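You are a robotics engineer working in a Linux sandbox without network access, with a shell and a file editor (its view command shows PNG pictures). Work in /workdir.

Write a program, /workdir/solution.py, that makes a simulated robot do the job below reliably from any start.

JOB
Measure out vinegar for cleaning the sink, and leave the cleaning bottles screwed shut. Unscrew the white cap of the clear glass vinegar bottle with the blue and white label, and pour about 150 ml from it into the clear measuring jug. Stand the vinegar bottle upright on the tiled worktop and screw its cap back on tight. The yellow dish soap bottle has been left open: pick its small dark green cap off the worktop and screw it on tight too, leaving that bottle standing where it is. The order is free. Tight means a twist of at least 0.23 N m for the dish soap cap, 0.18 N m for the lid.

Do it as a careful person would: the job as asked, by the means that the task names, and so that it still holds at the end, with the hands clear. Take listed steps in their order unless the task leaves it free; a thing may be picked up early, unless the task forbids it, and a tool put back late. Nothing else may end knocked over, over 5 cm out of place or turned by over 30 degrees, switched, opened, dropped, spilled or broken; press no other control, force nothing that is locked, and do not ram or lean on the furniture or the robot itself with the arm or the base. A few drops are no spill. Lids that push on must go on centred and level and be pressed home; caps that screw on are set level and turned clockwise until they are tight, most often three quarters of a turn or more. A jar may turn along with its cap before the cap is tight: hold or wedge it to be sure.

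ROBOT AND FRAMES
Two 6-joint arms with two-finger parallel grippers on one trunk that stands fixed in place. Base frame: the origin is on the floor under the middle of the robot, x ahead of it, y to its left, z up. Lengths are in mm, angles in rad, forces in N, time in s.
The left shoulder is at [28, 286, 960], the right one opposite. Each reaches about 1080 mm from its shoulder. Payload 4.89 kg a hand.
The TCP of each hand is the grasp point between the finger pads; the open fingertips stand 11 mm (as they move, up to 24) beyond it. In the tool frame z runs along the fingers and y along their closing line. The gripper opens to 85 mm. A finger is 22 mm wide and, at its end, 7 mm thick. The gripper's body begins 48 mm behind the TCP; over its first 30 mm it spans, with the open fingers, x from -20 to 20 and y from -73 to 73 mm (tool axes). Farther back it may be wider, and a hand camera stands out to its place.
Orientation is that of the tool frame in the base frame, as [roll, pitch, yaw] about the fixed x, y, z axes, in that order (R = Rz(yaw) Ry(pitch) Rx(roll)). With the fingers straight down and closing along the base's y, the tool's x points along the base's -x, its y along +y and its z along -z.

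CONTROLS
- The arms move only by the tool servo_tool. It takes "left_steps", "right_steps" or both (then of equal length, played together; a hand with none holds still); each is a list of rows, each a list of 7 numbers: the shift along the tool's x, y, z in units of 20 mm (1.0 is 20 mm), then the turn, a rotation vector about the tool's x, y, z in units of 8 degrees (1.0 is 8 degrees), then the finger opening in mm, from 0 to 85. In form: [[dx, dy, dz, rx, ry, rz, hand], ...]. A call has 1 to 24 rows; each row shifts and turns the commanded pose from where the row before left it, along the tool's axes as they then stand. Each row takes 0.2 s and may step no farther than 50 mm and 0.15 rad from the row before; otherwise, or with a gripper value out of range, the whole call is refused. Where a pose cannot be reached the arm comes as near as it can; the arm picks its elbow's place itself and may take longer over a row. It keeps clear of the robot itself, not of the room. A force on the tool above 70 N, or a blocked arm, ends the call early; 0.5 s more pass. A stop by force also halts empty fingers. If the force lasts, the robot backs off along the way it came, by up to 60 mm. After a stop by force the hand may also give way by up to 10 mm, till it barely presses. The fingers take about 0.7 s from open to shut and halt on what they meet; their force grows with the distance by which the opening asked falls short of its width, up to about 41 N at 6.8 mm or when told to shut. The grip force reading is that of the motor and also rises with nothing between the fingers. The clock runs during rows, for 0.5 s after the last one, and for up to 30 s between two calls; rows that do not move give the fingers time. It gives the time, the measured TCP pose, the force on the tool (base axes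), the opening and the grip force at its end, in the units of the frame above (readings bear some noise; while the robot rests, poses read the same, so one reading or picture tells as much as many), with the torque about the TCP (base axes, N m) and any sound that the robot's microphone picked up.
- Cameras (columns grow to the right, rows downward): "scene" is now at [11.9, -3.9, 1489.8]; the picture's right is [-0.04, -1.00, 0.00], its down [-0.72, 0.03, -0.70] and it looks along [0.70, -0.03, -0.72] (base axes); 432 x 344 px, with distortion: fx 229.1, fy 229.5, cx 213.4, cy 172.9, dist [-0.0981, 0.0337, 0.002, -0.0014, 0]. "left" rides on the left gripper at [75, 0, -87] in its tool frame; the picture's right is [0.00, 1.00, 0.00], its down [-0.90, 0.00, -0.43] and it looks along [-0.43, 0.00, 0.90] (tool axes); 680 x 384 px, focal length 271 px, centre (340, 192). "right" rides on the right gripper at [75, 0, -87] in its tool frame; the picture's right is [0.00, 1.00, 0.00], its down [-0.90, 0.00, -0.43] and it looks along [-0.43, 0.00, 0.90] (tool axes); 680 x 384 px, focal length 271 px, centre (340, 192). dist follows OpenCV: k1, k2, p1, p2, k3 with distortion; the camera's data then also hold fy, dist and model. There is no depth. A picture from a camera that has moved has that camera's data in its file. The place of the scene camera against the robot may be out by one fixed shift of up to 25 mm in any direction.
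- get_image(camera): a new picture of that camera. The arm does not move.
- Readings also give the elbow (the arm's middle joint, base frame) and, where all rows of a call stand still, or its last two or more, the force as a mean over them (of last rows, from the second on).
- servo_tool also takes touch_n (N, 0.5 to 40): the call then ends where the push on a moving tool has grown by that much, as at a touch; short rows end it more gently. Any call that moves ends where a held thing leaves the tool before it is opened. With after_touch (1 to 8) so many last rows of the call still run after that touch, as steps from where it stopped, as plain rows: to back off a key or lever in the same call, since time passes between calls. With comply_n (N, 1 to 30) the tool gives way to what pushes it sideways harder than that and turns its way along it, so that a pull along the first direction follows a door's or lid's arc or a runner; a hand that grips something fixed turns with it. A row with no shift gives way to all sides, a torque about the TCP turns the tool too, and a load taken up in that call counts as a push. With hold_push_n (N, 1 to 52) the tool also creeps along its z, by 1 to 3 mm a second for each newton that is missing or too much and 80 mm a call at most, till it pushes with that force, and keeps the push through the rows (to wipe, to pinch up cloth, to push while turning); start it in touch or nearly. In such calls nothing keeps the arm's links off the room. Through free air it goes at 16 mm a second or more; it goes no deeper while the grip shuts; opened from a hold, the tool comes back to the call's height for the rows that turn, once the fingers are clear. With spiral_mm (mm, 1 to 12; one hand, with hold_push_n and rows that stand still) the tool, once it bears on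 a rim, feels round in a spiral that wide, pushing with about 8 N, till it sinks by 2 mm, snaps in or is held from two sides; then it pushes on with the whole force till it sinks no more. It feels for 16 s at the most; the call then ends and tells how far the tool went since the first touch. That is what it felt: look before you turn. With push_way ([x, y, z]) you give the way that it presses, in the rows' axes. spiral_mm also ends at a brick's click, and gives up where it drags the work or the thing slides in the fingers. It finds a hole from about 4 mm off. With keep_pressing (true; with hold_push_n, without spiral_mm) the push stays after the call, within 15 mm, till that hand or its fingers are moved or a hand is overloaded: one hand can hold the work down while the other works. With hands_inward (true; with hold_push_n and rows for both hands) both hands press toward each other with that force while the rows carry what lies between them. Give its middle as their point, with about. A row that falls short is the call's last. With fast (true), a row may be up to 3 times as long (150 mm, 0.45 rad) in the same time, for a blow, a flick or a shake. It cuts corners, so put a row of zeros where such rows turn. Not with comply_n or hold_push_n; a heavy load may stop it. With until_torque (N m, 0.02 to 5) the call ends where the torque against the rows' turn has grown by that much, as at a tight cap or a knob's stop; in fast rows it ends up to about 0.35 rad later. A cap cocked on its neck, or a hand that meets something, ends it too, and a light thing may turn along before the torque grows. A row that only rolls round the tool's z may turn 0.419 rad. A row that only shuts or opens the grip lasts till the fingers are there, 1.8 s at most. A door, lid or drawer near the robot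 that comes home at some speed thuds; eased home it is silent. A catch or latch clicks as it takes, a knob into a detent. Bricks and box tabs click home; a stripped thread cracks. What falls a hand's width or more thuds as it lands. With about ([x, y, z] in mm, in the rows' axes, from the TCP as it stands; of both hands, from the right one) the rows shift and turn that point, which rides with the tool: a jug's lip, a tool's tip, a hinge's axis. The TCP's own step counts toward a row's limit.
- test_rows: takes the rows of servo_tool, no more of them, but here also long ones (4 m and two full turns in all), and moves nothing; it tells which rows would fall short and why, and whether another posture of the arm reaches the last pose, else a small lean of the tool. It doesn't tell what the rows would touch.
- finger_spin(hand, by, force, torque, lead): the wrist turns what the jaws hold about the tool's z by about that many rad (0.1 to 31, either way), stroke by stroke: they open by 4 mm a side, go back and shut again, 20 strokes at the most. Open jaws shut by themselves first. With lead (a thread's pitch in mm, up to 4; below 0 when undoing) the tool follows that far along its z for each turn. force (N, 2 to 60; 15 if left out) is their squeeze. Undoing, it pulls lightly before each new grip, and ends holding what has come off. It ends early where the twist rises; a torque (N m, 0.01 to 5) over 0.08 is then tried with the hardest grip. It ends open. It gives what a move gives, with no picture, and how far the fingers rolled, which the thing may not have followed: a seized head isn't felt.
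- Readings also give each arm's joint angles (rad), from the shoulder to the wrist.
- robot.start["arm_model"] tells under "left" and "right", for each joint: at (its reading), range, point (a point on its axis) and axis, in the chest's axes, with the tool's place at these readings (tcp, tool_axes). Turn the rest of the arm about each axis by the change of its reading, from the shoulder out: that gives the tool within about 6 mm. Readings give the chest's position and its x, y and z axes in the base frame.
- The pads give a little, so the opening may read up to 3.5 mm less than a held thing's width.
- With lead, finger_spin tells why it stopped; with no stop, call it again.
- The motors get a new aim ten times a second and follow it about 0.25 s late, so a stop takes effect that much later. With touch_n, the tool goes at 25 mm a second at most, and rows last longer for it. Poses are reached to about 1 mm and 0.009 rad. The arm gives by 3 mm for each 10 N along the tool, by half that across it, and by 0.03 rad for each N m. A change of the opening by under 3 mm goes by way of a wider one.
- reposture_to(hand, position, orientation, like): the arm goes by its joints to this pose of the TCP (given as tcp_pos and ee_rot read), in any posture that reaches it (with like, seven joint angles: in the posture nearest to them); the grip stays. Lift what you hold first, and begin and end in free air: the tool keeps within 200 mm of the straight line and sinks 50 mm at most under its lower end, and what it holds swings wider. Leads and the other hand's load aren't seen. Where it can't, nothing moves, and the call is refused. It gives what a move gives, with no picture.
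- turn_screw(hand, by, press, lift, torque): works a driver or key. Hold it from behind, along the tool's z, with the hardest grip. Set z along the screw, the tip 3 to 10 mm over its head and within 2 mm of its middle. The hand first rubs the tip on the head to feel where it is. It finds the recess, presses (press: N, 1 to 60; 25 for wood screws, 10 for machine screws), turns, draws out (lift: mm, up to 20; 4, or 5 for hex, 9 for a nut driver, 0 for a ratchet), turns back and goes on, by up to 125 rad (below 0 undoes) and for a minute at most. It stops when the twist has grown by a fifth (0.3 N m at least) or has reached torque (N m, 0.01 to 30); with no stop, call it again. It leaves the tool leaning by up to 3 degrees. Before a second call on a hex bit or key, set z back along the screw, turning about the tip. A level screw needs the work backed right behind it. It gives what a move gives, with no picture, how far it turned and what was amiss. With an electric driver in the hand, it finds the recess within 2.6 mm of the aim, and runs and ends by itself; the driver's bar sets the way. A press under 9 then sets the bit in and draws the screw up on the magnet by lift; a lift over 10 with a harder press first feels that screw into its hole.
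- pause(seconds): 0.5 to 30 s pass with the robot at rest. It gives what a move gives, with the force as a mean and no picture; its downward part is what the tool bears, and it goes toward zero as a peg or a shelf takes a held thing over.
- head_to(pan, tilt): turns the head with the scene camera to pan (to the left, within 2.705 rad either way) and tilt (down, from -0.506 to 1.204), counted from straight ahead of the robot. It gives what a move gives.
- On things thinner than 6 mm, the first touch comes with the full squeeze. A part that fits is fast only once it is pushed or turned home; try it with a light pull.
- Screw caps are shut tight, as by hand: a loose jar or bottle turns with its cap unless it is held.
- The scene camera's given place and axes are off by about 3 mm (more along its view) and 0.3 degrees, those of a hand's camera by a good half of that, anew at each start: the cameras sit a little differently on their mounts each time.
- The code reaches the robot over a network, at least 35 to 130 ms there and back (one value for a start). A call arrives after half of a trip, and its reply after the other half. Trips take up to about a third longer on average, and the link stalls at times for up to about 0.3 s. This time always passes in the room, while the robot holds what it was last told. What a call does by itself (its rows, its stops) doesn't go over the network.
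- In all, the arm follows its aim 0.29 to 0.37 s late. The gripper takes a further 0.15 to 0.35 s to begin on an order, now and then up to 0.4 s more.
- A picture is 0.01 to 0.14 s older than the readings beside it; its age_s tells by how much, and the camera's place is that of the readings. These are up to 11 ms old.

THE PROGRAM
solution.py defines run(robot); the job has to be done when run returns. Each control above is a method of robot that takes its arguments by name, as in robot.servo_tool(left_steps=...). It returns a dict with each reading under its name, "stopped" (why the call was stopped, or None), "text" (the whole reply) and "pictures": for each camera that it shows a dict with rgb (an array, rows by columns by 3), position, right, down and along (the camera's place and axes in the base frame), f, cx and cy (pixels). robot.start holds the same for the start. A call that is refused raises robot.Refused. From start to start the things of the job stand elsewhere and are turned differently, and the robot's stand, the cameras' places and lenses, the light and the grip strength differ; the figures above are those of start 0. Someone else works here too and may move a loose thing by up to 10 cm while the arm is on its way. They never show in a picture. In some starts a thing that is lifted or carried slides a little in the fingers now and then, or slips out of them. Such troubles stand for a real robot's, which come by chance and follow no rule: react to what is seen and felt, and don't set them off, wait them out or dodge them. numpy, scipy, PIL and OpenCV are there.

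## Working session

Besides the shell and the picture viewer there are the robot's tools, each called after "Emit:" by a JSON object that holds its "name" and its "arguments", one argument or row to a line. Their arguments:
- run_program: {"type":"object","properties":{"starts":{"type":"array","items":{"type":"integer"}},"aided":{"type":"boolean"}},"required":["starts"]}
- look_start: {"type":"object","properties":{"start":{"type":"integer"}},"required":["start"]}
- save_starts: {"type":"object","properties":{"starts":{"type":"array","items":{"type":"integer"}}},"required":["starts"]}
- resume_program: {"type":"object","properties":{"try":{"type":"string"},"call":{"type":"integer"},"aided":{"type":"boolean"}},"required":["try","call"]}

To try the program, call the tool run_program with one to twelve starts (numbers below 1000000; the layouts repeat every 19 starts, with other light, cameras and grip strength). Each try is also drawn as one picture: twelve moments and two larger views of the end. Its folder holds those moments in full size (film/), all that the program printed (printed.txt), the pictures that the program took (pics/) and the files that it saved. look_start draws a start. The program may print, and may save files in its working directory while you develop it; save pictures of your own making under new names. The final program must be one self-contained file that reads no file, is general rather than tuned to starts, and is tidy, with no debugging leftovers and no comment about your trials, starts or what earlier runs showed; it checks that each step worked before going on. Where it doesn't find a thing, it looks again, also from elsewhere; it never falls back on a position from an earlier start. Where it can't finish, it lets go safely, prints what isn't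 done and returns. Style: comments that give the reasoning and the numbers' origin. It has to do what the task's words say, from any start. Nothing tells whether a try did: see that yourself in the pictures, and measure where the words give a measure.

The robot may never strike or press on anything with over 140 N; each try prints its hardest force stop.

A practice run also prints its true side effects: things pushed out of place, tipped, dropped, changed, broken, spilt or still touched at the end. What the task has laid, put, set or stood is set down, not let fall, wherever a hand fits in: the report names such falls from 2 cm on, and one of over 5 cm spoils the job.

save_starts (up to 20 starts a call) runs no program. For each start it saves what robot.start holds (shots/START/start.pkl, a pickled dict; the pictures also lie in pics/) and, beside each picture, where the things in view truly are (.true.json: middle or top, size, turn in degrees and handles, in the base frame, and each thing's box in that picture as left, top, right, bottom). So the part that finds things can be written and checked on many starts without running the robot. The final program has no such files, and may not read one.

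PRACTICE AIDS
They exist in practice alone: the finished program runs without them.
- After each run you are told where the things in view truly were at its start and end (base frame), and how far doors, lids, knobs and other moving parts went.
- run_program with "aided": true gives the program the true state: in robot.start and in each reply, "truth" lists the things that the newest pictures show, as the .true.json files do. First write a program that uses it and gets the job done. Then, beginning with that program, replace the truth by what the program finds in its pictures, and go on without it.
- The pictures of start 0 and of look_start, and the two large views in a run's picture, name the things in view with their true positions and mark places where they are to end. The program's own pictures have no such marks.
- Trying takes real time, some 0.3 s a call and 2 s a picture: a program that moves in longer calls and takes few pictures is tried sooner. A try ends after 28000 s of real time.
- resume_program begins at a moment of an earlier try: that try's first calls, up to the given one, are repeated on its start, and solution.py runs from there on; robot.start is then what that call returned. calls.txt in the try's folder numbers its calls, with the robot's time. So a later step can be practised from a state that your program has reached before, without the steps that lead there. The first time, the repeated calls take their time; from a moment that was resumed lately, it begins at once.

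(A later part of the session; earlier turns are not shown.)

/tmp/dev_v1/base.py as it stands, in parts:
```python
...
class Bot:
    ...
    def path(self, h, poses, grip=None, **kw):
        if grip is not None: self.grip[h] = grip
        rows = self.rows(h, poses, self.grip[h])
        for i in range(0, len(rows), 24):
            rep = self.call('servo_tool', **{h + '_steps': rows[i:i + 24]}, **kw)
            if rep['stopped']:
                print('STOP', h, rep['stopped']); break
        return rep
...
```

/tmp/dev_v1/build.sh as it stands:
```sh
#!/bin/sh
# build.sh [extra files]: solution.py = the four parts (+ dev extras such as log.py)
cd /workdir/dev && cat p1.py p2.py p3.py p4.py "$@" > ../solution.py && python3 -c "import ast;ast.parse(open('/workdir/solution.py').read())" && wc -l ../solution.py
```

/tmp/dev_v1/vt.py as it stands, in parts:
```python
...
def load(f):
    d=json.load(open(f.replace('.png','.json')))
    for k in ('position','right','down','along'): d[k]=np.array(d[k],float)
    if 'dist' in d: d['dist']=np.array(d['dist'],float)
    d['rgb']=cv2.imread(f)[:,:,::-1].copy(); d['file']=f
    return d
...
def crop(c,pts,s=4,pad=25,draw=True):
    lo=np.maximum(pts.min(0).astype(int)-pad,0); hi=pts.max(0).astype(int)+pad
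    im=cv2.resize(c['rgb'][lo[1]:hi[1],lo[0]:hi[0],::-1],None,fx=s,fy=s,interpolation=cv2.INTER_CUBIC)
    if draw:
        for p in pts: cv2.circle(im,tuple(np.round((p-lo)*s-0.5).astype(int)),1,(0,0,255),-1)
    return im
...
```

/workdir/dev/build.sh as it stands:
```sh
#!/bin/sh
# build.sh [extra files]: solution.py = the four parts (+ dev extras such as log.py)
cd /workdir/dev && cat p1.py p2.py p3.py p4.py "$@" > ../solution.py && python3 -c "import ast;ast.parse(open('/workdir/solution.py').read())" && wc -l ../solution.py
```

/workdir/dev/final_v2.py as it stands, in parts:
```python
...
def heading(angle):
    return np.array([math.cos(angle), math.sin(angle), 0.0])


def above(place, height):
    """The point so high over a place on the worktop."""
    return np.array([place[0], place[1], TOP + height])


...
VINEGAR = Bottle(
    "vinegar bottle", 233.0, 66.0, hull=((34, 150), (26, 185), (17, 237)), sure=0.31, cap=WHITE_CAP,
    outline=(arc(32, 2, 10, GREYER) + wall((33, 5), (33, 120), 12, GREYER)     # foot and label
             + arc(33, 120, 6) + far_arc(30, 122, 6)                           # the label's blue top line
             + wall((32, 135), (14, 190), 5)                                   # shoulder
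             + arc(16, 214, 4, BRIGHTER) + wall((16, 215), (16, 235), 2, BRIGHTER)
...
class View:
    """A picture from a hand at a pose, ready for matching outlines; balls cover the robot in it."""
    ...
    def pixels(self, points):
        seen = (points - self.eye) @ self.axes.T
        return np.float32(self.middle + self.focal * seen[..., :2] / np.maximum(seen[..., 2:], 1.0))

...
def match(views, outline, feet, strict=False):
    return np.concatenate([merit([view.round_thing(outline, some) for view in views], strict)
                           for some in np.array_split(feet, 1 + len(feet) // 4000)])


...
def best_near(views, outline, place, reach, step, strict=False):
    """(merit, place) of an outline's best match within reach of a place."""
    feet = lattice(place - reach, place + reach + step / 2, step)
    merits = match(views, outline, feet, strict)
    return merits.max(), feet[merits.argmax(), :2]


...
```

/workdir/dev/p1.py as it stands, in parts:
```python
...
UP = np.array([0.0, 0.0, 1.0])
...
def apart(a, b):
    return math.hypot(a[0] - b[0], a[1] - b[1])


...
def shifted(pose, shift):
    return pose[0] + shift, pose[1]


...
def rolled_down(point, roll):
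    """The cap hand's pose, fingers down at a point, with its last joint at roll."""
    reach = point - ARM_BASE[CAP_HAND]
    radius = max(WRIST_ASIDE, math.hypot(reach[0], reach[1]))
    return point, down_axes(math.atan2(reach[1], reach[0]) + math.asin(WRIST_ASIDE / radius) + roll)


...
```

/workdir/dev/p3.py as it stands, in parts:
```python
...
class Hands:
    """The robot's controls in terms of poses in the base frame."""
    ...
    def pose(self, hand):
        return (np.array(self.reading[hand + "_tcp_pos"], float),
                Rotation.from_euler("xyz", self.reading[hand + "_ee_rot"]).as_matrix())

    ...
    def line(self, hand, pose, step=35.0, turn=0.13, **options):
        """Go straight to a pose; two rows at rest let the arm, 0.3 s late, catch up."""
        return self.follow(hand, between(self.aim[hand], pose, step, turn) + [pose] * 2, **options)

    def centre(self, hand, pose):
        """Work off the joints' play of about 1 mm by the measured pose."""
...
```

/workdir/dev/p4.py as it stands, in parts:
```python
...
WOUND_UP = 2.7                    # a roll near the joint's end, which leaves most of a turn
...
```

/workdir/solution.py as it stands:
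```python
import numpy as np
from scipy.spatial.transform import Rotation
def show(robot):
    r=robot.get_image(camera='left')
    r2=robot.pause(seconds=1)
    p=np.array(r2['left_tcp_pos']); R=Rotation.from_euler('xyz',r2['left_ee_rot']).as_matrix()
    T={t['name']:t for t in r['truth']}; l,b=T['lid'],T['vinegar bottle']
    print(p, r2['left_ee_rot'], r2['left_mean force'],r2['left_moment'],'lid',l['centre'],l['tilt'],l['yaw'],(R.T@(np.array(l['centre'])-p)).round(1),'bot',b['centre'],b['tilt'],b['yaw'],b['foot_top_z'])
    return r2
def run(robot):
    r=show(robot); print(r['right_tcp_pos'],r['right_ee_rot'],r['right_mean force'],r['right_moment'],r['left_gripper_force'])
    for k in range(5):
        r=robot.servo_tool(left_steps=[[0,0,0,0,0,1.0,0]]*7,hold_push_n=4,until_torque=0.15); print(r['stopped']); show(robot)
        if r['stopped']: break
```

```bash
cd /workdir && cp dev/final_v2.py solution.py && cat > /tmp/c.py <<'E'
import sys, json, numpy as np
sys.path.insert(0,'dev')
import final_v2 as S
from PIL import Image, ImageDraw
d='runs/029_start164/pics/'
M=Image.new('RGB',(1440,1000))
for k,n in enumerate(('027','031','118','122','170','174','223','226')):
    j=json.load(open(d+n+'_left.json')); im=Image.open(d+n+'_left.png').convert('RGB'); j['rgb']=np.array(im)
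    y=np.array(j['right']); z=np.array([0,0,-1.]); y=y-z*(y@z); y/=np.linalg.norm(y); R=np.column_stack([np.cross(y,z),y,z])
    v=S.View(j,(np.array(j['position'])-R@S.CAMERA_IN_TOOL,R),np.zeros(3),np.zeros((0,4)))
    t=np.array([593.3,-60.5]) if k>1 else np.array([623.,-3]); o=S.VINEGAR.open_top if k>1 else S.VINEGAR.shut_top
    m,q=S.best_near([v],o,t,14,.5,k>1)
    prof=S.match([v],o,S.above(q,0)+np.outer(np.arange(-10,10.1,1),R[:,0]),k>1)
    print(n,round(m,2),q,'tool err',(R[:2,:2].T@(q-t)).round(1),(prof*100).round().astype(int))
    c=im.crop((295,110,385,235)).resize((360,500),Image.BICUBIC); dr=ImageDraw.Draw(c)
    a0=np.arctan2(*(v.eye[:2]-q)[::-1])
    for r,h,s,f,a,*_ in o:
        if f: continue
        u=(v.pixels(S.above(q,h)+r*S.heading(a0+a))+.5-[295,110])*4; dr.ellipse([*(u-2),*(u+2)],fill='red')
    M.paste(c,((k//2)*360,(k%2)*500))
M.save('/tmp/m.png')
E
python /tmp/c.py
```

```text
027 0.59 [622.5  -6.5] tool err [ 0.5 -3.5] [20 25 28 26 23 23 24 27 36 52 59 52 39 28 19 17 17 15  9  5  4]
031 0.63 [626.5  -5. ] tool err [3.5 2. ] [21 24 25 23 19 21 28 36 47 60 63 56 42 31 27 23 21 16  5 -1 -1]
118 0.5 [591.3 -60.5] tool err [ 1.1 -1.7] [ 0  0  0  3  6  4  3 11 27 45 50 36  9  0  0  0  0  0  0  2  3]
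122 0.46 [594.3 -62.5] tool err [2.2 0.3] [ 0  4  6  5  5  4  4 10 25 41 46 41 20  1  0  0  0  0  0  0  0]
170 0.44 [591.8 -60.5] tool err [ 0.8 -1.2] [ 0  0  0  0  2  2  4 13 30 42 44 33 11  2  0  0  0  0  0  1  5]
174 0.51 [594.8 -62.5] tool err [ 2.5 -0.2] [ 0  0  1  5  6  6  6 10 22 43 51 47 25  2  0  0  0  0  0  0  0]
223 0.4 [591.8 -59.5] tool err [ 1.7 -0.7] [ 0  0  0  0  1  2  0  3 15 30 40 39 21  5  4  3  0  0  0  0  1]
226 0.49 [594.8 -61.5] tool err [ 1.7 -0.7] [ 0  3  4  5  4  3  7 19 32 46 49 39 12  3  0  0  0  0  0  0  2]
```

View /tmp/m.png

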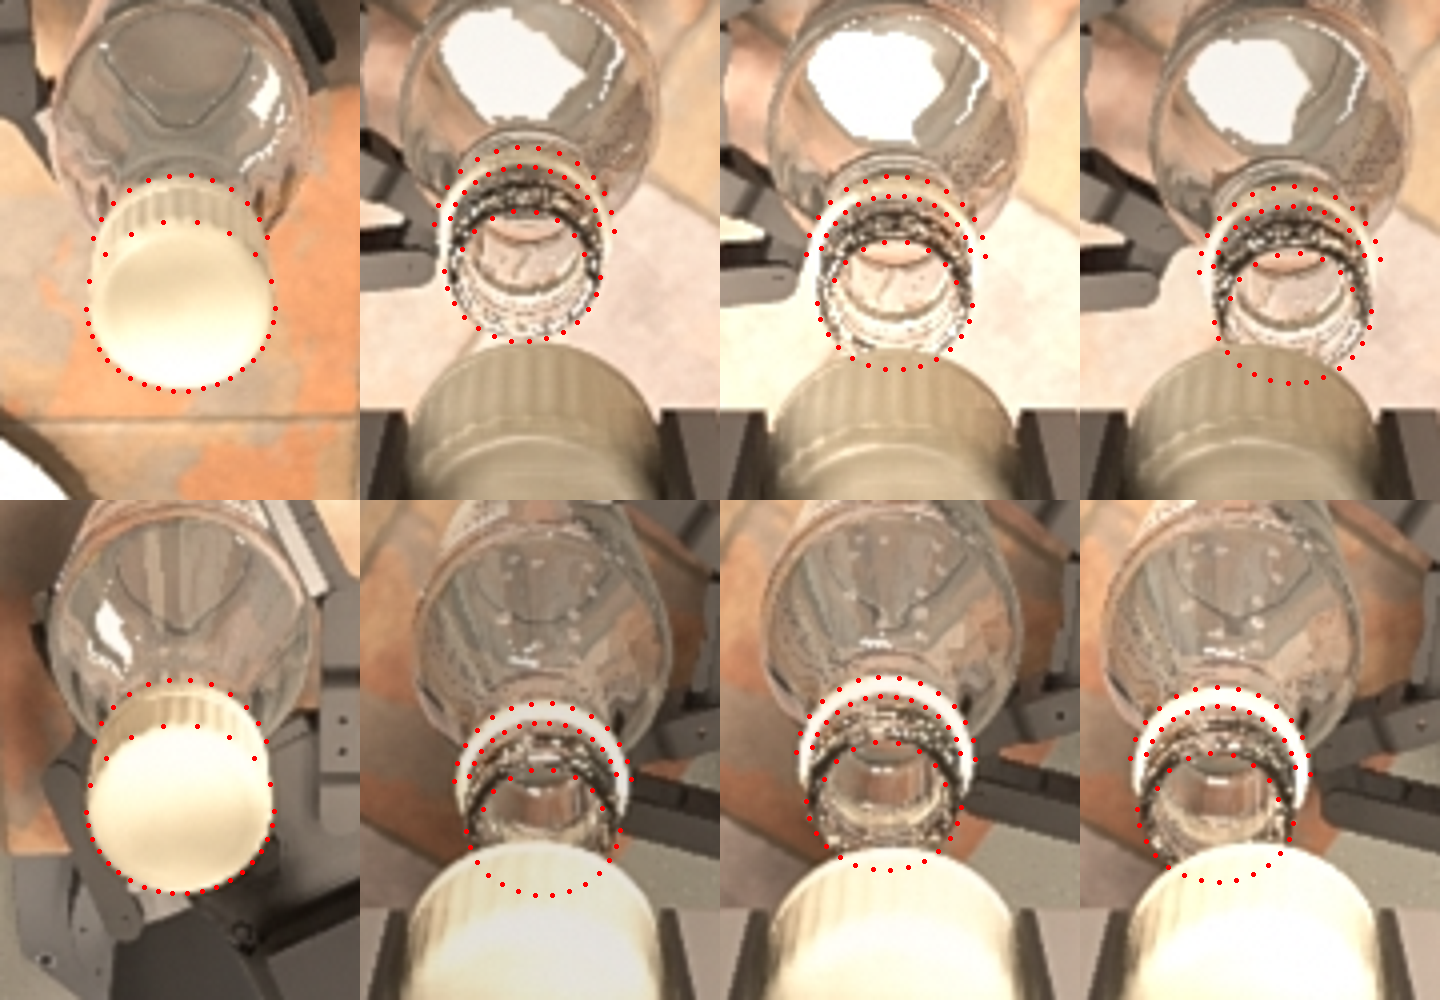

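```bash
cd /workdir && for s in 166 171 170; do grep -B11 finger_spin runs/029_start$s/calls.txt | tail -25 | sed 's/ s servo_tool//' | tr '\n' ';'; echo; done; grep -h -i "spiral\|felt\|since the first" runs/0[12]*/printed.txt | cut -c1-330 | tail -5; cat > solution.py <<'E'
import numpy as np
from scipy.spatial.transform import Rotation
def show(robot):
    r=robot.get_image(camera='left')
    r2=robot.pause(seconds=1)
    p=np.array(r2['left_tcp_pos']); R=Rotation.from_euler('xyz',r2['left_ee_rot']).as_matrix()
    T={t['name']:t for t in r['truth']}; l,b=(T['lid'],T['vinegar bottle']) if r2['left_grip_width']>29 else (T['dish soap cap'],T['dish soap bottle'])
    print(r2['time_s'],p, r2['left_mean force'],'lid',l['centre'],l['tilt'],(R.T@(np.array(l['centre'])-p)).round(1),'bot',b['centre'],b['tilt'])
    return r2
def run(robot):
    show(robot)
    for k in range(2):
        r=robot.servo_tool(left_steps=[[0,0,0,0,0,0,0]]*8,hold_push_n=8,spiral_mm=6); print(r['stopped'],[l for l in r['text'].split('\n') if not l.startswith(('left','right','chest','head','time'))]); show(robot)
E
```

```text
83 334.3;84 334.3 s get_image;85 339.8;86 342.1;87 342.1 s get_image;88 343.9;89 345.1;90 346.3;91 349.6;92 354.1;93 357.6;94 370.4 s finger_spin;--;128 431.4;129 435.8;130 435.9 s get_image;131 441.4;132 443.6;133 443.6 s get_image;134 445.4;135 446.6;136 449.6;137 454.0;138 457.4;139 470.3 s finger_spin;
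86 347.2;87 347.3 s get_image;88 349.1;89 350.4;90 351.7;91 353.8;92 356.1;93 358.4;94 366.2;95 370.8;96 374.4;97 387.0 s finger_spin;--;130 449.7;131 450.6;132 455.1;133 455.2 s get_image;134 460.8;135 463.1;136 463.2 s get_image;137 464.9;138 467.9;139 472.5;140 475.9;141 488.9 s finger_spin;
86 371.9;87 373.6;88 378.1;89 378.1 s get_image;90 383.7;91 385.9;92 386.0 s get_image;93 387.8;94 390.8;95 395.3;96 398.9;97 411.6 s finger_spin;--;129 477.5;130 478.4;131 483.8;132 483.8 s get_image;133 489.4;134 491.6;135 491.8 s get_image;136 493.6;137 496.6;138 501.0;139 504.4;140 517.2 s finger_spin;
   >> 140 551.5 servo_tool ['the left tool went since the first touch: [1.7, -2.6, -11.4]', 'stopped in row 8 (left hand): it sank and bears again, or is held from two sides; the commanded pose']
   >> 130 449.0 servo_tool ['the left tool went since the first touch: [-3.1, 2.9, -11.4]', 'stopped in row 8 (left hand): it sank and bears again, or is held from two sides; the commanded pose']
   >> 137 485.3 servo_tool ['the left tool went since the first touch: [-3.5, 0.3, -11.3]', 'stopped in row 8 (left hand): it sank and bears again, or is held from two sides; the commanded pose']
   >> 232 731.5 servo_tool ['the left tool went since the first touch: [-0.5, 2.2, -11.4]', 'stopped in row 8 (left hand): it sank and bears again, or is held from two sides; the commanded pose']
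   >> 276 842.1 servo_tool ['the left tool went since the first touch: [-1.9, 2.7, -9.7]', 'stopped in row 8 (left hand): it sank and bears again, or is held from two sides; the commanded pose']
```

Emit:
{"name": "resume_program", "arguments": {
  "try": "029_start170",
  "call": 94,
  "aided": true
}}

```text
start 170: the program ran to its end; ended at 430 s after 8 calls; force stops 0; side effects: vinegar is still touched; vinegar/cap is still touched; picture: runs/032_start170/film.png
truly, at the start (base frame, mm): vinegar bottle middle [633.0, 171.0, 1019.0], turned -3.0 degrees; measuring jug middle [540.0, -132.0, 975.0], turned 25.0 degrees; tiled worktop top [820.0, 20.0, 903.0], turned -90.0 degrees; dish soap bottle middle [755.0, 200.0, 996.0], turned 148.0 degrees; lid middle [633.0, 171.0, 1130.0], turned -3.0 degrees; dish soap cap middle [530.0, 250.0, 911.0], turned -90.0 degrees
truly, at the end (base frame, mm): vinegar bottle middle [644.0, 317.0, 1020.0], turned 39.0 degrees; measuring jug middle [540.0, -132.0, 975.0], turned 25.0 degrees; tiled worktop top [820.0, 20.0, 903.0], turned -90.0 degrees; dish soap bottle middle [755.0, 200.0, 996.0], turned 148.0 degrees; lid middle [646.0, 312.0, 1134.0], turned -39.0 degrees; dish soap cap middle [530.0, 250.0, 911.0], turned -90.0 degrees; kettle switch middle [772.0, 512.0, 941.0], turned to 0.0 degrees (shut 0.0, open 14.0); kettle middle [855.0, 567.0, 1017.0], turned -70.0 degrees; dish cloth middle [969.0, 309.0, 904.0], its own corners [[811.0, 465.0, 904.0], [814.0, 162.0, 905.0], [1118.0, 159.0, 904.0], [1115.0, 462.0, 906.0]], 100% lying open; kettle lid middle [846.0, 594.0, 1118.0], turned to -0.0 degrees (shut 0.0, open 82.0); worn rusty scourer middle [895.0, 90.0, 920.0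], turned -50.0 degrees; kettle base middle [844.0, 597.0, 914.0], turned -70.0 degrees; side plate middle [810.0, -40.0, 913.0], turned -90.0 degrees
truly, parts that move: kettle lid turns from 0 (shut) to 82 (open) degrees: -0 at the start, -0 to -0 on the way, -0 at the end; kettle switch turns from 0 (shut) to 14 (open) degrees: 0 at the start, 0 to 0 on the way, 0 at the end; food waste caddy lid turns from 0 (shut) to 108 (open) degrees: -0 at the start, -0 to -0 on the way, -0 at the end; left low cupboard door turns from 0 (shut) to 108 (open) degrees: 0 at the start, 0 to 0 on the way, 0 at the end
392.5 [ 644.3  323.3 1149.9] [-1.07, -1.4, 0.02] lid [644.0, 323.0, 1134.0] 0 [-0.1  0.2 15.9] bot [644.0, 323.0, 1020.0] 0
None ['the left tool went since the first touch: [0.0, -6.0, 0.5]']
411.4 [ 644.1  316.7 1150.4] [0.31, 6.26, 7.88] lid [644.0, 317.0, 1134.0] 1 [-0.2  0.  16.4] bot [644.0, 320.0, 1020.0] 1
None ['the left tool went since the first touch: [1.7, -5.3, 0.2]']
429.9 [ 645.4  311.4 1150.4] [-0.95, 8.52, 5.31] lid [646.0, 312.0, 1134.0] 2 [ 0.4 -0.4 16.4] bot [644.0, 317.0, 1020.0] 3
```

Emit:
{"name": "resume_program", "arguments": {
  "try": "029_start170",
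  "call": 137,
  "aided": true
}}

```text
start 170: the program ran to its end; ended at 536 s after 8 calls; force stops 0; side effects: dish soap is still touched; dish soap/cap is still touched; picture: runs/033_start170/film.png
truly, at the start (base frame, mm): vinegar bottle middle [633.0, 171.0, 1019.0], turned -3.0 degrees; measuring jug middle [540.0, -132.0, 975.0], turned 25.0 degrees; tiled worktop top [820.0, 20.0, 903.0], turned -90.0 degrees; dish soap bottle middle [755.0, 200.0, 996.0], turned 148.0 degrees; lid middle [633.0, 171.0, 1130.0], turned -3.0 degrees; dish soap cap middle [530.0, 250.0, 911.0], turned -90.0 degrees
truly, at the end (base frame, mm): vinegar bottle middle [644.0, 323.0, 1019.0], turned 37.0 degrees; measuring jug middle [540.0, -132.0, 975.0], turned 25.0 degrees; tiled worktop top [820.0, 20.0, 903.0], turned -90.0 degrees; dish soap bottle middle [757.0, 202.0, 997.0], turned 153.0 degrees; dish soap cap middle [758.0, 204.0, 1088.0], turned 71.0 degrees; lid middle [644.0, 323.0, 1131.0], turned 49.0 degrees; worn rusty scourer middle [895.0, 90.0, 920.0], turned -50.0 degrees; dish cloth middle [969.0, 309.0, 904.0], its own corners [[811.0, 465.0, 904.0], [814.0, 162.0, 905.0], [1118.0, 159.0, 904.0], [1115.0, 462.0, 906.0]], 100% lying open; side plate middle [810.0, -40.0, 913.0], turned -90.0 degrees; kettle switch middle [772.0, 512.0, 941.0], turned to 0.0 degrees (shut 0.0, open 14.0); food waste caddy lid middle [1064.0, 60.0, 1098.0], turned to -0.0 degrees (shut 0.0, open 108.0); food waste caddy middle [1065.0, 60.0, 997.0], turned -90.0 degrees; kettle middle [855.0, 567.0, 1017.0], turned -70.0 degrees; kettle lid middle [846.0, 594.0, 1118.0], turned to -0.0 degrees (shut 0.0, open 82.0); kettle base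 middle [844.0, 597.0, 914.0], turned -70.0 degrees; teaspoon middle [1153.0, 300.0, 910.0], turned -88.0 degrees
truly, parts that move: kettle switch turns from 0 (shut) to 14 (open) degrees: 0 at the start, 0 to 0 on the way, 0 at the end; kettle lid turns from 0 (shut) to 82 (open) degrees: -0 at the start, -0 to -0 on the way, -0 at the end; food waste caddy lid turns from 0 (shut) to 108 (open) degrees: -0 at the start, -0 to -0 on the way, -0 at the end
498.6 [ 755.3  200.7 1099.8] [-1.06, -0.1, 0.34] lid [756.0, 200.0, 1087.0] 0 [ 1.   0.2 12.8] bot [755.0, 200.0, 996.0] 0
None ['the left tool went since the first touch: [2.0, -6.0, 0.6]']
517.5 [ 757.   194.2 1100.3] [-2.99, 9.69, 8.03] lid [757.0, 194.0, 1088.0] 1 [ 0.1  0.4 12.3] bot [757.0, 197.0, 997.0] 2
None ['the left tool went since the first touch: [0.7, 10.7, -0.1]']
536.0 [ 758.   204.8 1100.4] [-4.04, -6.87, 7.82] lid [758.0, 204.0, 1088.0] 1 [ 0.3  0.5 12.4] bot [757.0, 202.0, 997.0] 2
```

Emit:
{"name": "resume_program", "arguments": {
  "try": "029_start164",
  "call": 102,
  "aided": true
}}

```text
start 164: the program ran to its end; ended at 468 s after 8 calls; force stops 0; side effects: vinegar is still touched; vinegar/cap is still touched; picture: runs/034_start164/film.png
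truly, at the start (base frame, mm): vinegar bottle middle [623.0, -3.0, 1019.0], turned 164.0 degrees; measuring jug middle [591.0, -424.0, 975.0], turned -168.0 degrees; tiled worktop top [870.0, -80.0, 903.0], turned -90.0 degrees; dish soap bottle middle [765.0, 270.0, 996.0], turned -93.0 degrees; lid middle [623.0, -3.0, 1130.0], turned 164.0 degrees
truly, at the end (base frame, mm): vinegar bottle middle [592.0, -61.0, 1020.0], turned 163.0 degrees; measuring jug middle [591.0, -424.0, 975.0], turned -168.0 degrees; dish soap bottle middle [765.0, 270.0, 996.0], turned -93.0 degrees; lid middle [608.0, -67.0, 1145.0], turned 103.0 degrees; dish soap cap middle [580.0, 150.0, 911.0], turned -90.0 degrees; side plate middle [860.0, -140.0, 913.0], turned -90.0 degrees; worn rusty scourer middle [945.0, -10.0, 920.0], turned -50.0 degrees; cereal bowl middle [850.0, -350.0, 937.0], turned -90.0 degrees; fork middle [995.0, -200.0, 914.0], turned -88.0 degrees
431.0 [ 595.4  -63.3 1161.6] [0.01, 0.15, -0.01] lid [596.0, -65.0, 1145.0] 0 [ 1.7  0.5 16.6] bot [593.0, -60.0, 1019.0] 0
None ['the left tool went since the first touch: [6.1, -0.5, 0.0]']
449.9 [ 601.4  -64.5 1161.4] [-0.71, 1.88, 8.18] lid [602.0, -65.0, 1145.0] 0 [ 0.7 -0.2 16.4] bot [593.0, -60.0, 1020.0] 0
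None ['the left tool went since the first touch: [5.8, -1.2, 0.0]']
468.4 [ 607.   -65.8 1161.5] [-0.02, 2.87, 8.6] lid [608.0, -67.0, 1145.0] 0 [ 1.5 -0.2 16.5] bot [592.0, -61.0, 1020.0] 0
```

```bash
cd /workdir && cat > solution.py <<'E'
import numpy as np
from scipy.spatial.transform import Rotation
def run(robot):
    p0=np.array(robot.start['left_tcp_pos']); R=Rotation.from_euler('xyz',robot.start['left_ee_rot']).as_matrix()
    def go(y,z=0,n=2,**k):
        r=robot.servo_tool(left_steps=[[0,y/20/n,z/20/n,0,0,0,0]]*n+[[0]*7]*4,**k)
        print(y,z,(R.T@(np.array(r['left_tcp_pos'])-p0)).round(1),(R.T@np.array(r.get('left_mean force',r['left_ft_force']))).round(1),(R.T@np.array(r.get('right_mean force',r['right_ft_force']))).round(1),r['right_tcp_pos'],(r['stopped'] or '')[:20])
    go(0,-1)
    for a in (3,4,5):
        go(a); go(-2*a,n=4); go(a)
E
```

```text
(no output)
```

Emit:
{"name": "resume_program", "arguments": {
  "try": "029_start164",
  "call": 102
}}

```text
start 164: the program ran to its end; ended at 450 s after 10 calls; force stops 0; side effects: vinegar is still touched; vinegar/cap is still touched; picture: runs/035_start164/film.png
truly, at the start (base frame, mm): vinegar bottle middle [623.0, -3.0, 1019.0], turned 164.0 degrees; measuring jug middle [591.0, -424.0, 975.0], turned -168.0 degrees; tiled worktop top [870.0, -80.0, 903.0], turned -90.0 degrees; dish soap bottle middle [765.0, 270.0, 996.0], turned -93.0 degrees; lid middle [623.0, -3.0, 1130.0], turned 164.0 degrees
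truly, at the end (base frame, mm): vinegar bottle middle [593.0, -60.0, 1019.0], turned 163.0 degrees; measuring jug middle [591.0, -424.0, 975.0], turned -168.0 degrees; dish soap bottle middle [765.0, 270.0, 996.0], turned -93.0 degrees; lid middle [595.0, -65.0, 1147.0], turned 103.0 degrees; dish soap cap middle [580.0, 150.0, 911.0], turned -90.0 degrees; side plate middle [860.0, -140.0, 913.0], turned -90.0 degrees; worn rusty scourer middle [945.0, -10.0, 920.0], turned -50.0 degrees; cereal bowl middle [850.0, -350.0, 937.0], turned -90.0 degrees; fork middle [995.0, -200.0, 914.0], turned -88.0 degrees
0 -1 [ 0.7  0.1 -0.6] [-0.4 -0.2 -0.1] [ 0.4 -0.1 -0. ] [593.3, -60.1, 986.1] 
3 0 [-0.2  2.9 -1.6] [0.3 0.1 0.1] [ 0.1  0.  -0.1] [593.3, -60.1, 986.1] 
-6 0 [ 0.1 -3.1 -2. ] [ 0.2 -0.1 -0. ] [-0.2  0.   0.1] [593.3, -60.1, 986.1] 
3 0 [-0.6 -0.9 -1.6] [-0.1  0.  -0.2] [ 0.2 -0.  -0.1] [593.3, -60.1, 986.1] 
4 0 [-0.1  3.4 -1.7] [ 0.1 -0.2  0. ] [-0.1  0.  -0.2] [593.3, -60.1, 986.1] 
-8 0 [-0.2 -3.9 -1.8] [-0.3 -0.1 -0.2] [ 0.1  0.  -0.1] [593.3, -60.1, 986.1] 
4 0 [ 0.3  0.3 -0.8] [-0.2  0.   0. ] [ 0.2  0.1 -0.2] [593.3, -60.1, 986.1] 
5 0 [ 1.   4.2 -1.8] [ 0.1 -0.1 -0. ] [ 0.2 -0.   0. ] [593.3, -60.1, 986.1] 
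-10 0 [ 0.2 -5.  -1.7] [ 0.1 -0.1  0.2] [ 0.1 -0.3  0.3] [593.3, -60.1, 986.1] 
5 0 [-0.   0.2 -1.8] [-0.2 -0.1  0.1] [ 0.1  0.3 -0.1] [593.3, -60.1, 986.1]
```

Emit:
{"name": "resume_program", "arguments": {
  "try": "029_start170",
  "call": 94
}}

```text
start 170: the program ran to its end; ended at 411 s after 10 calls; force stops 0; side effects: vinegar is still touched; vinegar/cap is still touched; picture: runs/036_start170/film.png
truly, at the start (base frame, mm): vinegar bottle middle [633.0, 171.0, 1019.0], turned -3.0 degrees; measuring jug middle [540.0, -132.0, 975.0], turned 25.0 degrees; tiled worktop top [820.0, 20.0, 903.0], turned -90.0 degrees; dish soap bottle middle [755.0, 200.0, 996.0], turned 148.0 degrees; lid middle [633.0, 171.0, 1130.0], turned -3.0 degrees; dish soap cap middle [530.0, 250.0, 911.0], turned -90.0 degrees
truly, at the end (base frame, mm): vinegar bottle middle [644.0, 323.0, 1020.0], turned 37.0 degrees; measuring jug middle [540.0, -132.0, 975.0], turned 25.0 degrees; tiled worktop top [820.0, 20.0, 903.0], turned -90.0 degrees; dish soap bottle middle [755.0, 200.0, 996.0], turned 148.0 degrees; lid middle [644.0, 324.0, 1134.0], turned -39.0 degrees; dish soap cap middle [530.0, 250.0, 911.0], turned -90.0 degrees; kettle switch middle [772.0, 512.0, 941.0], turned to 0.0 degrees (shut 0.0, open 14.0); kettle middle [855.0, 567.0, 1017.0], turned -70.0 degrees; dish cloth middle [969.0, 309.0, 904.0], its own corners [[811.0, 465.0, 904.0], [814.0, 162.0, 905.0], [1118.0, 159.0, 904.0], [1115.0, 462.0, 906.0]], 100% lying open; kettle lid middle [846.0, 594.0, 1118.0], turned to -0.0 degrees (shut 0.0, open 82.0); kettle base middle [844.0, 597.0, 914.0], turned -70.0 degrees; worn rusty scourer middle [895.0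, 90.0, 920.0], turned -50.0 degrees; side plate middle [810.0, -40.0, 913.0], turned -90.0 degrees
truly, parts that move: kettle switch turns from 0 (shut) to 14 (open) degrees: 0 at the start, 0 to 0 on the way, 0 at the end; kettle lid turns from 0 (shut) to 82 (open) degrees: -0 at the start, -0 to -0 on the way, -0 at the end
0 -1 [ 0.  -0.4 -1.2] [0.1 0.9 1.1] [-0.2 -0.5 -0.2] [644.3, 324.1, 992.8] 
3 0 [ 0.2  2.1 -1.1] [ 0.4 -2.5 -0.1] [-0.9  2.3  0. ] [644.1, 323.5, 992.9] 
-6 0 [-0.2 -2.5 -1.1] [-0.4  3.  -0.3] [ 0.4 -3.3 -0.4] [644.5, 325.1, 992.8] 
3 0 [ 0.2 -0.9 -1.2] [-0.4  1.4  0.2] [ 0.2 -1.7 -0.6] [644.3, 324.5, 992.6] 
4 0 [ 0.3  2.6 -1.8] [ 0.3 -2.9  0.3] [-0.8  2.8 -0. ] [644.0, 323.7, 992.6] 
-8 0 [ 0.1 -3.3 -1.8] [-0.5  4.1 -0.4] [ 0.3 -5.  -1.4] [644.5, 325.4, 993.0] 
4 0 [ 0.5 -0.7 -1.9] [-0.7  0.5  0.3] [ 0.8 -0.9 -0.5] [644.5, 324.3, 992.6] 
5 0 [ 0.7  3.4 -2.1] [-0.5 -3.1  0. ] [-0.   3.8 -0. ] [644.2, 323.2, 993.0] 
-10 0 [ 0.2 -4.4 -1. ] [-0.7  4.5 -0.6] [ 1.3 -5.8 -1.8] [644.9, 325.9, 992.9] 
5 0 [-0.  -0.8 -1. ] [ 0.1 -0.1  0.2] [-0.1 -0.6 -0.1] [644.5, 324.4, 992.7]
```

Emit:
{"name": "resume_program", "arguments": {
  "try": "029_start170",
  "call": 137
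}}

```text
start 170: the program ran to its end; ended at 517 s after 10 calls; force stops 0; side effects: dish soap is still touched; dish soap/cap is still touched; picture: runs/037_start170/film.png
truly, at the start (base frame, mm): vinegar bottle middle [633.0, 171.0, 1019.0], turned -3.0 degrees; measuring jug middle [540.0, -132.0, 975.0], turned 25.0 degrees; tiled worktop top [820.0, 20.0, 903.0], turned -90.0 degrees; dish soap bottle middle [755.0, 200.0, 996.0], turned 148.0 degrees; lid middle [633.0, 171.0, 1130.0], turned -3.0 degrees; dish soap cap middle [530.0, 250.0, 911.0], turned -90.0 degrees
truly, at the end (base frame, mm): vinegar bottle middle [644.0, 323.0, 1019.0], turned 37.0 degrees; measuring jug middle [540.0, -132.0, 975.0], turned 25.0 degrees; tiled worktop top [820.0, 20.0, 903.0], turned -90.0 degrees; dish soap bottle middle [756.0, 200.0, 996.0], turned 148.0 degrees; dish soap cap middle [757.0, 200.0, 1088.0], turned 70.0 degrees; lid middle [644.0, 323.0, 1131.0], turned 49.0 degrees; worn rusty scourer middle [895.0, 90.0, 920.0], turned -50.0 degrees; dish cloth middle [969.0, 309.0, 904.0], its own corners [[811.0, 465.0, 904.0], [814.0, 162.0, 905.0], [1118.0, 159.0, 904.0], [1115.0, 462.0, 906.0]], 100% lying open; side plate middle [810.0, -40.0, 913.0], turned -90.0 degrees; kettle switch middle [772.0, 512.0, 941.0], turned to 0.0 degrees (shut 0.0, open 14.0); food waste caddy lid middle [1064.0, 60.0, 1098.0], turned to -0.0 degrees (shut 0.0, open 108.0); food waste caddy middle [1065.0, 60.0, 997.0], turned -90.0 degrees; kettle middle [855.0, 567.0, 1017.0], turned -70.0 degrees; kettle lid middle [846.0, 594.0, 1118.0], turned to -0.0 degrees (shut 0.0, open 82.0); kettle base middle [844.0, 597.0, 914.0],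 turned -70.0 degrees; teaspoon middle [1153.0, 300.0, 910.0], turned -88.0 degrees
truly, parts that move: kettle switch turns from 0 (shut) to 14 (open) degrees: 0 at the start, 0 to 0 on the way, 0 at the end; food waste caddy lid turns from 0 (shut) to 108 (open) degrees: -0 at the start, -0 to -0 on the way, -0 at the end; kettle lid turns from 0 (shut) to 82 (open) degrees: -0 at the start, -0 to -0 on the way, -0 at the end
0 -1 [ 0.2 -0.2 -0. ] [-0.9  0.5  2.3] [ 0.9 -0.3 -0.4] [752.5, 197.9, 985.5] 
3 0 [ 0.8  2.4 -1.8] [-1.5 -2.8  0.7] [ 1.8  2.6 -0.1] [752.2, 197.2, 985.3] 
-6 0 [ 0.3 -1.6 -1.1] [-0.7  3.1  0.3] [ 1.1 -2.7 -1.1] [752.6, 198.5, 985.6] 
3 0 [ 0.5  0.3 -0.9] [-0.3  0.1  0.1] [0.2 0.3 0. ] [752.2, 198.0, 985.4] 
4 0 [ 0.5  3.1 -1. ] [-0.3 -3.6  0. ] [ 0.1  3.4 -0.5] [751.8, 197.2, 985.3] 
-8 0 [ 0.8 -2.6 -1.1] [-1.1  4.1 -0.4] [ 0.8 -4.3 -1.2] [752.9, 198.8, 985.8] 
4 0 [ 0.7  0.  -1.2] [-0.4 -0.5  0.2] [ 0.2  0.1 -0.1] [752.6, 198.1, 985.5] 
5 0 [ 0.6  3.9 -1.2] [-1.  -4.5 -0. ] [ 0.5  4.5 -0.8] [751.7, 196.7, 985.7] 
-10 0 [ 0.8 -3.4 -1. ] [-0.9  4.2 -0.4] [ 1.4 -4.4 -1.4] [753.3, 198.8, 985.8] 
5 0 [ 0.9 -0.3 -1.2] [-0.4 -0.2  0.1] [ 0.6 -0.5 -0.5] [752.6, 198.2, 985.6]
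```

```bash
cd /workdir; cat > dev/x10.py <<'E'

def run(robot):
    h = Hands(robot); rng = np.random.default_rng(0); res = {}
    for i in range(8):
        xy = np.array([rng.uniform(520, 740), rng.uniform(0, 300)])
        rim = rolled_down(np.array([*xy, 1185.]), WOUND_UP)
        for k in ('none', 'centre', 'once', 'steps'):
            h.line('left', rolled_down(np.array([*(xy + rng.normal(0, 2, 2)), 1235.]), WOUND_UP - .3))
            h.line('left', shifted(rim, (7 if k != 'steps' else 13) * UP), step=15)
            if k == 'centre': h.centre('left', shifted(rim, 7 * UP))
            for _ in range({'once': 1, 'steps': 3}.get(k, 0)):
                miss = (rim[0] - h.pose('left')[0]) * [1, 1, 0]
                h.line('left', shifted(h.aim['left'], (miss if k == 'once' else .7 * miss) - 3 * UP), step=2)
            h.line('left', (np.array([*h.aim['left'][0][:2], 1185.]), h.aim['left'][1]), step=2)
            res.setdefault(k, []).append(round(apart(h.pose('left')[0], xy), 1))
    for k, v in res.items(): print(k, v, np.mean(v).round(2))
E
dev/build.sh x10.py
```

```text
1501 ../solution.py
```

Emit:
{"name": "resume_program", "arguments": {
  "try": "029_start164",
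  "call": 97
}}

```text
start 164: the program ran to its end; ended at 651 s after 142 calls; force stops 0; side effects: vinegar/cap on the floor; vinegar is still touched; picture: runs/038_start164/film.png
truly, at the start (base frame, mm): vinegar bottle middle [623.0, -3.0, 1019.0], turned 164.0 degrees; measuring jug middle [591.0, -424.0, 975.0], turned -168.0 degrees; tiled worktop top [870.0, -80.0, 903.0], turned -90.0 degrees; dish soap bottle middle [765.0, 270.0, 996.0], turned -93.0 degrees; lid middle [623.0, -3.0, 1130.0], turned 164.0 degrees
truly, at the end (base frame, mm): vinegar bottle middle [592.0, -60.0, 1020.0], turned 163.0 degrees; measuring jug middle [591.0, -424.0, 975.0], turned -168.0 degrees; dish soap bottle middle [765.0, 270.0, 996.0], turned -93.0 degrees; dish soap cap middle [580.0, 150.0, 911.0], turned -90.0 degrees; side plate middle [860.0, -140.0, 913.0], turned -90.0 degrees; kettle switch middle [822.0, 412.0, 941.0], turned to 0.0 degrees (shut 0.0, open 14.0); kettle lid middle [896.0, 494.0, 1118.0], turned to -0.0 degrees (shut 0.0, open 82.0); worn rusty scourer middle [945.0, -10.0, 920.0], turned -50.0 degrees; kettle middle [905.0, 467.0, 1017.0], turned -70.0 degrees; cereal bowl middle [850.0, -350.0, 937.0], turned -90.0 degrees; kettle base middle [894.0, 497.0, 914.0], turned -70.0 degrees; fork middle [995.0, -200.0, 914.0], turned -88.0 degrees
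truly, parts that move: kettle switch turns from 0 (shut) to 14 (open) degrees: 0 at the start, 0 to 0 on the way, 0 at the end; kettle lid turns from 0 (shut) to 82 (open) degrees: -0 at the start, -0 to -0 on the way, -0 at the end; food waste caddy lid turns from 0 (shut) to 108 (open) degrees: -0 at the start, -0 to -0 on the way, -0 at the end
none [0.4, 3.6, 2.3, 2.0, 3.2, 1.5, 2.5, 2.8] 2.29
centre [0.7, 0.8, 1.6, 1.5, 0.7, 0.9, 1.1, 1.3] 1.08
once [0.9, 0.4, 1.3, 1.3, 1.5, 0.2, 1.4, 1.9] 1.11
steps [0.9, 0.7, 1.1, 1.0, 1.2, 0.9, 0.5, 0.3] 0.82
```

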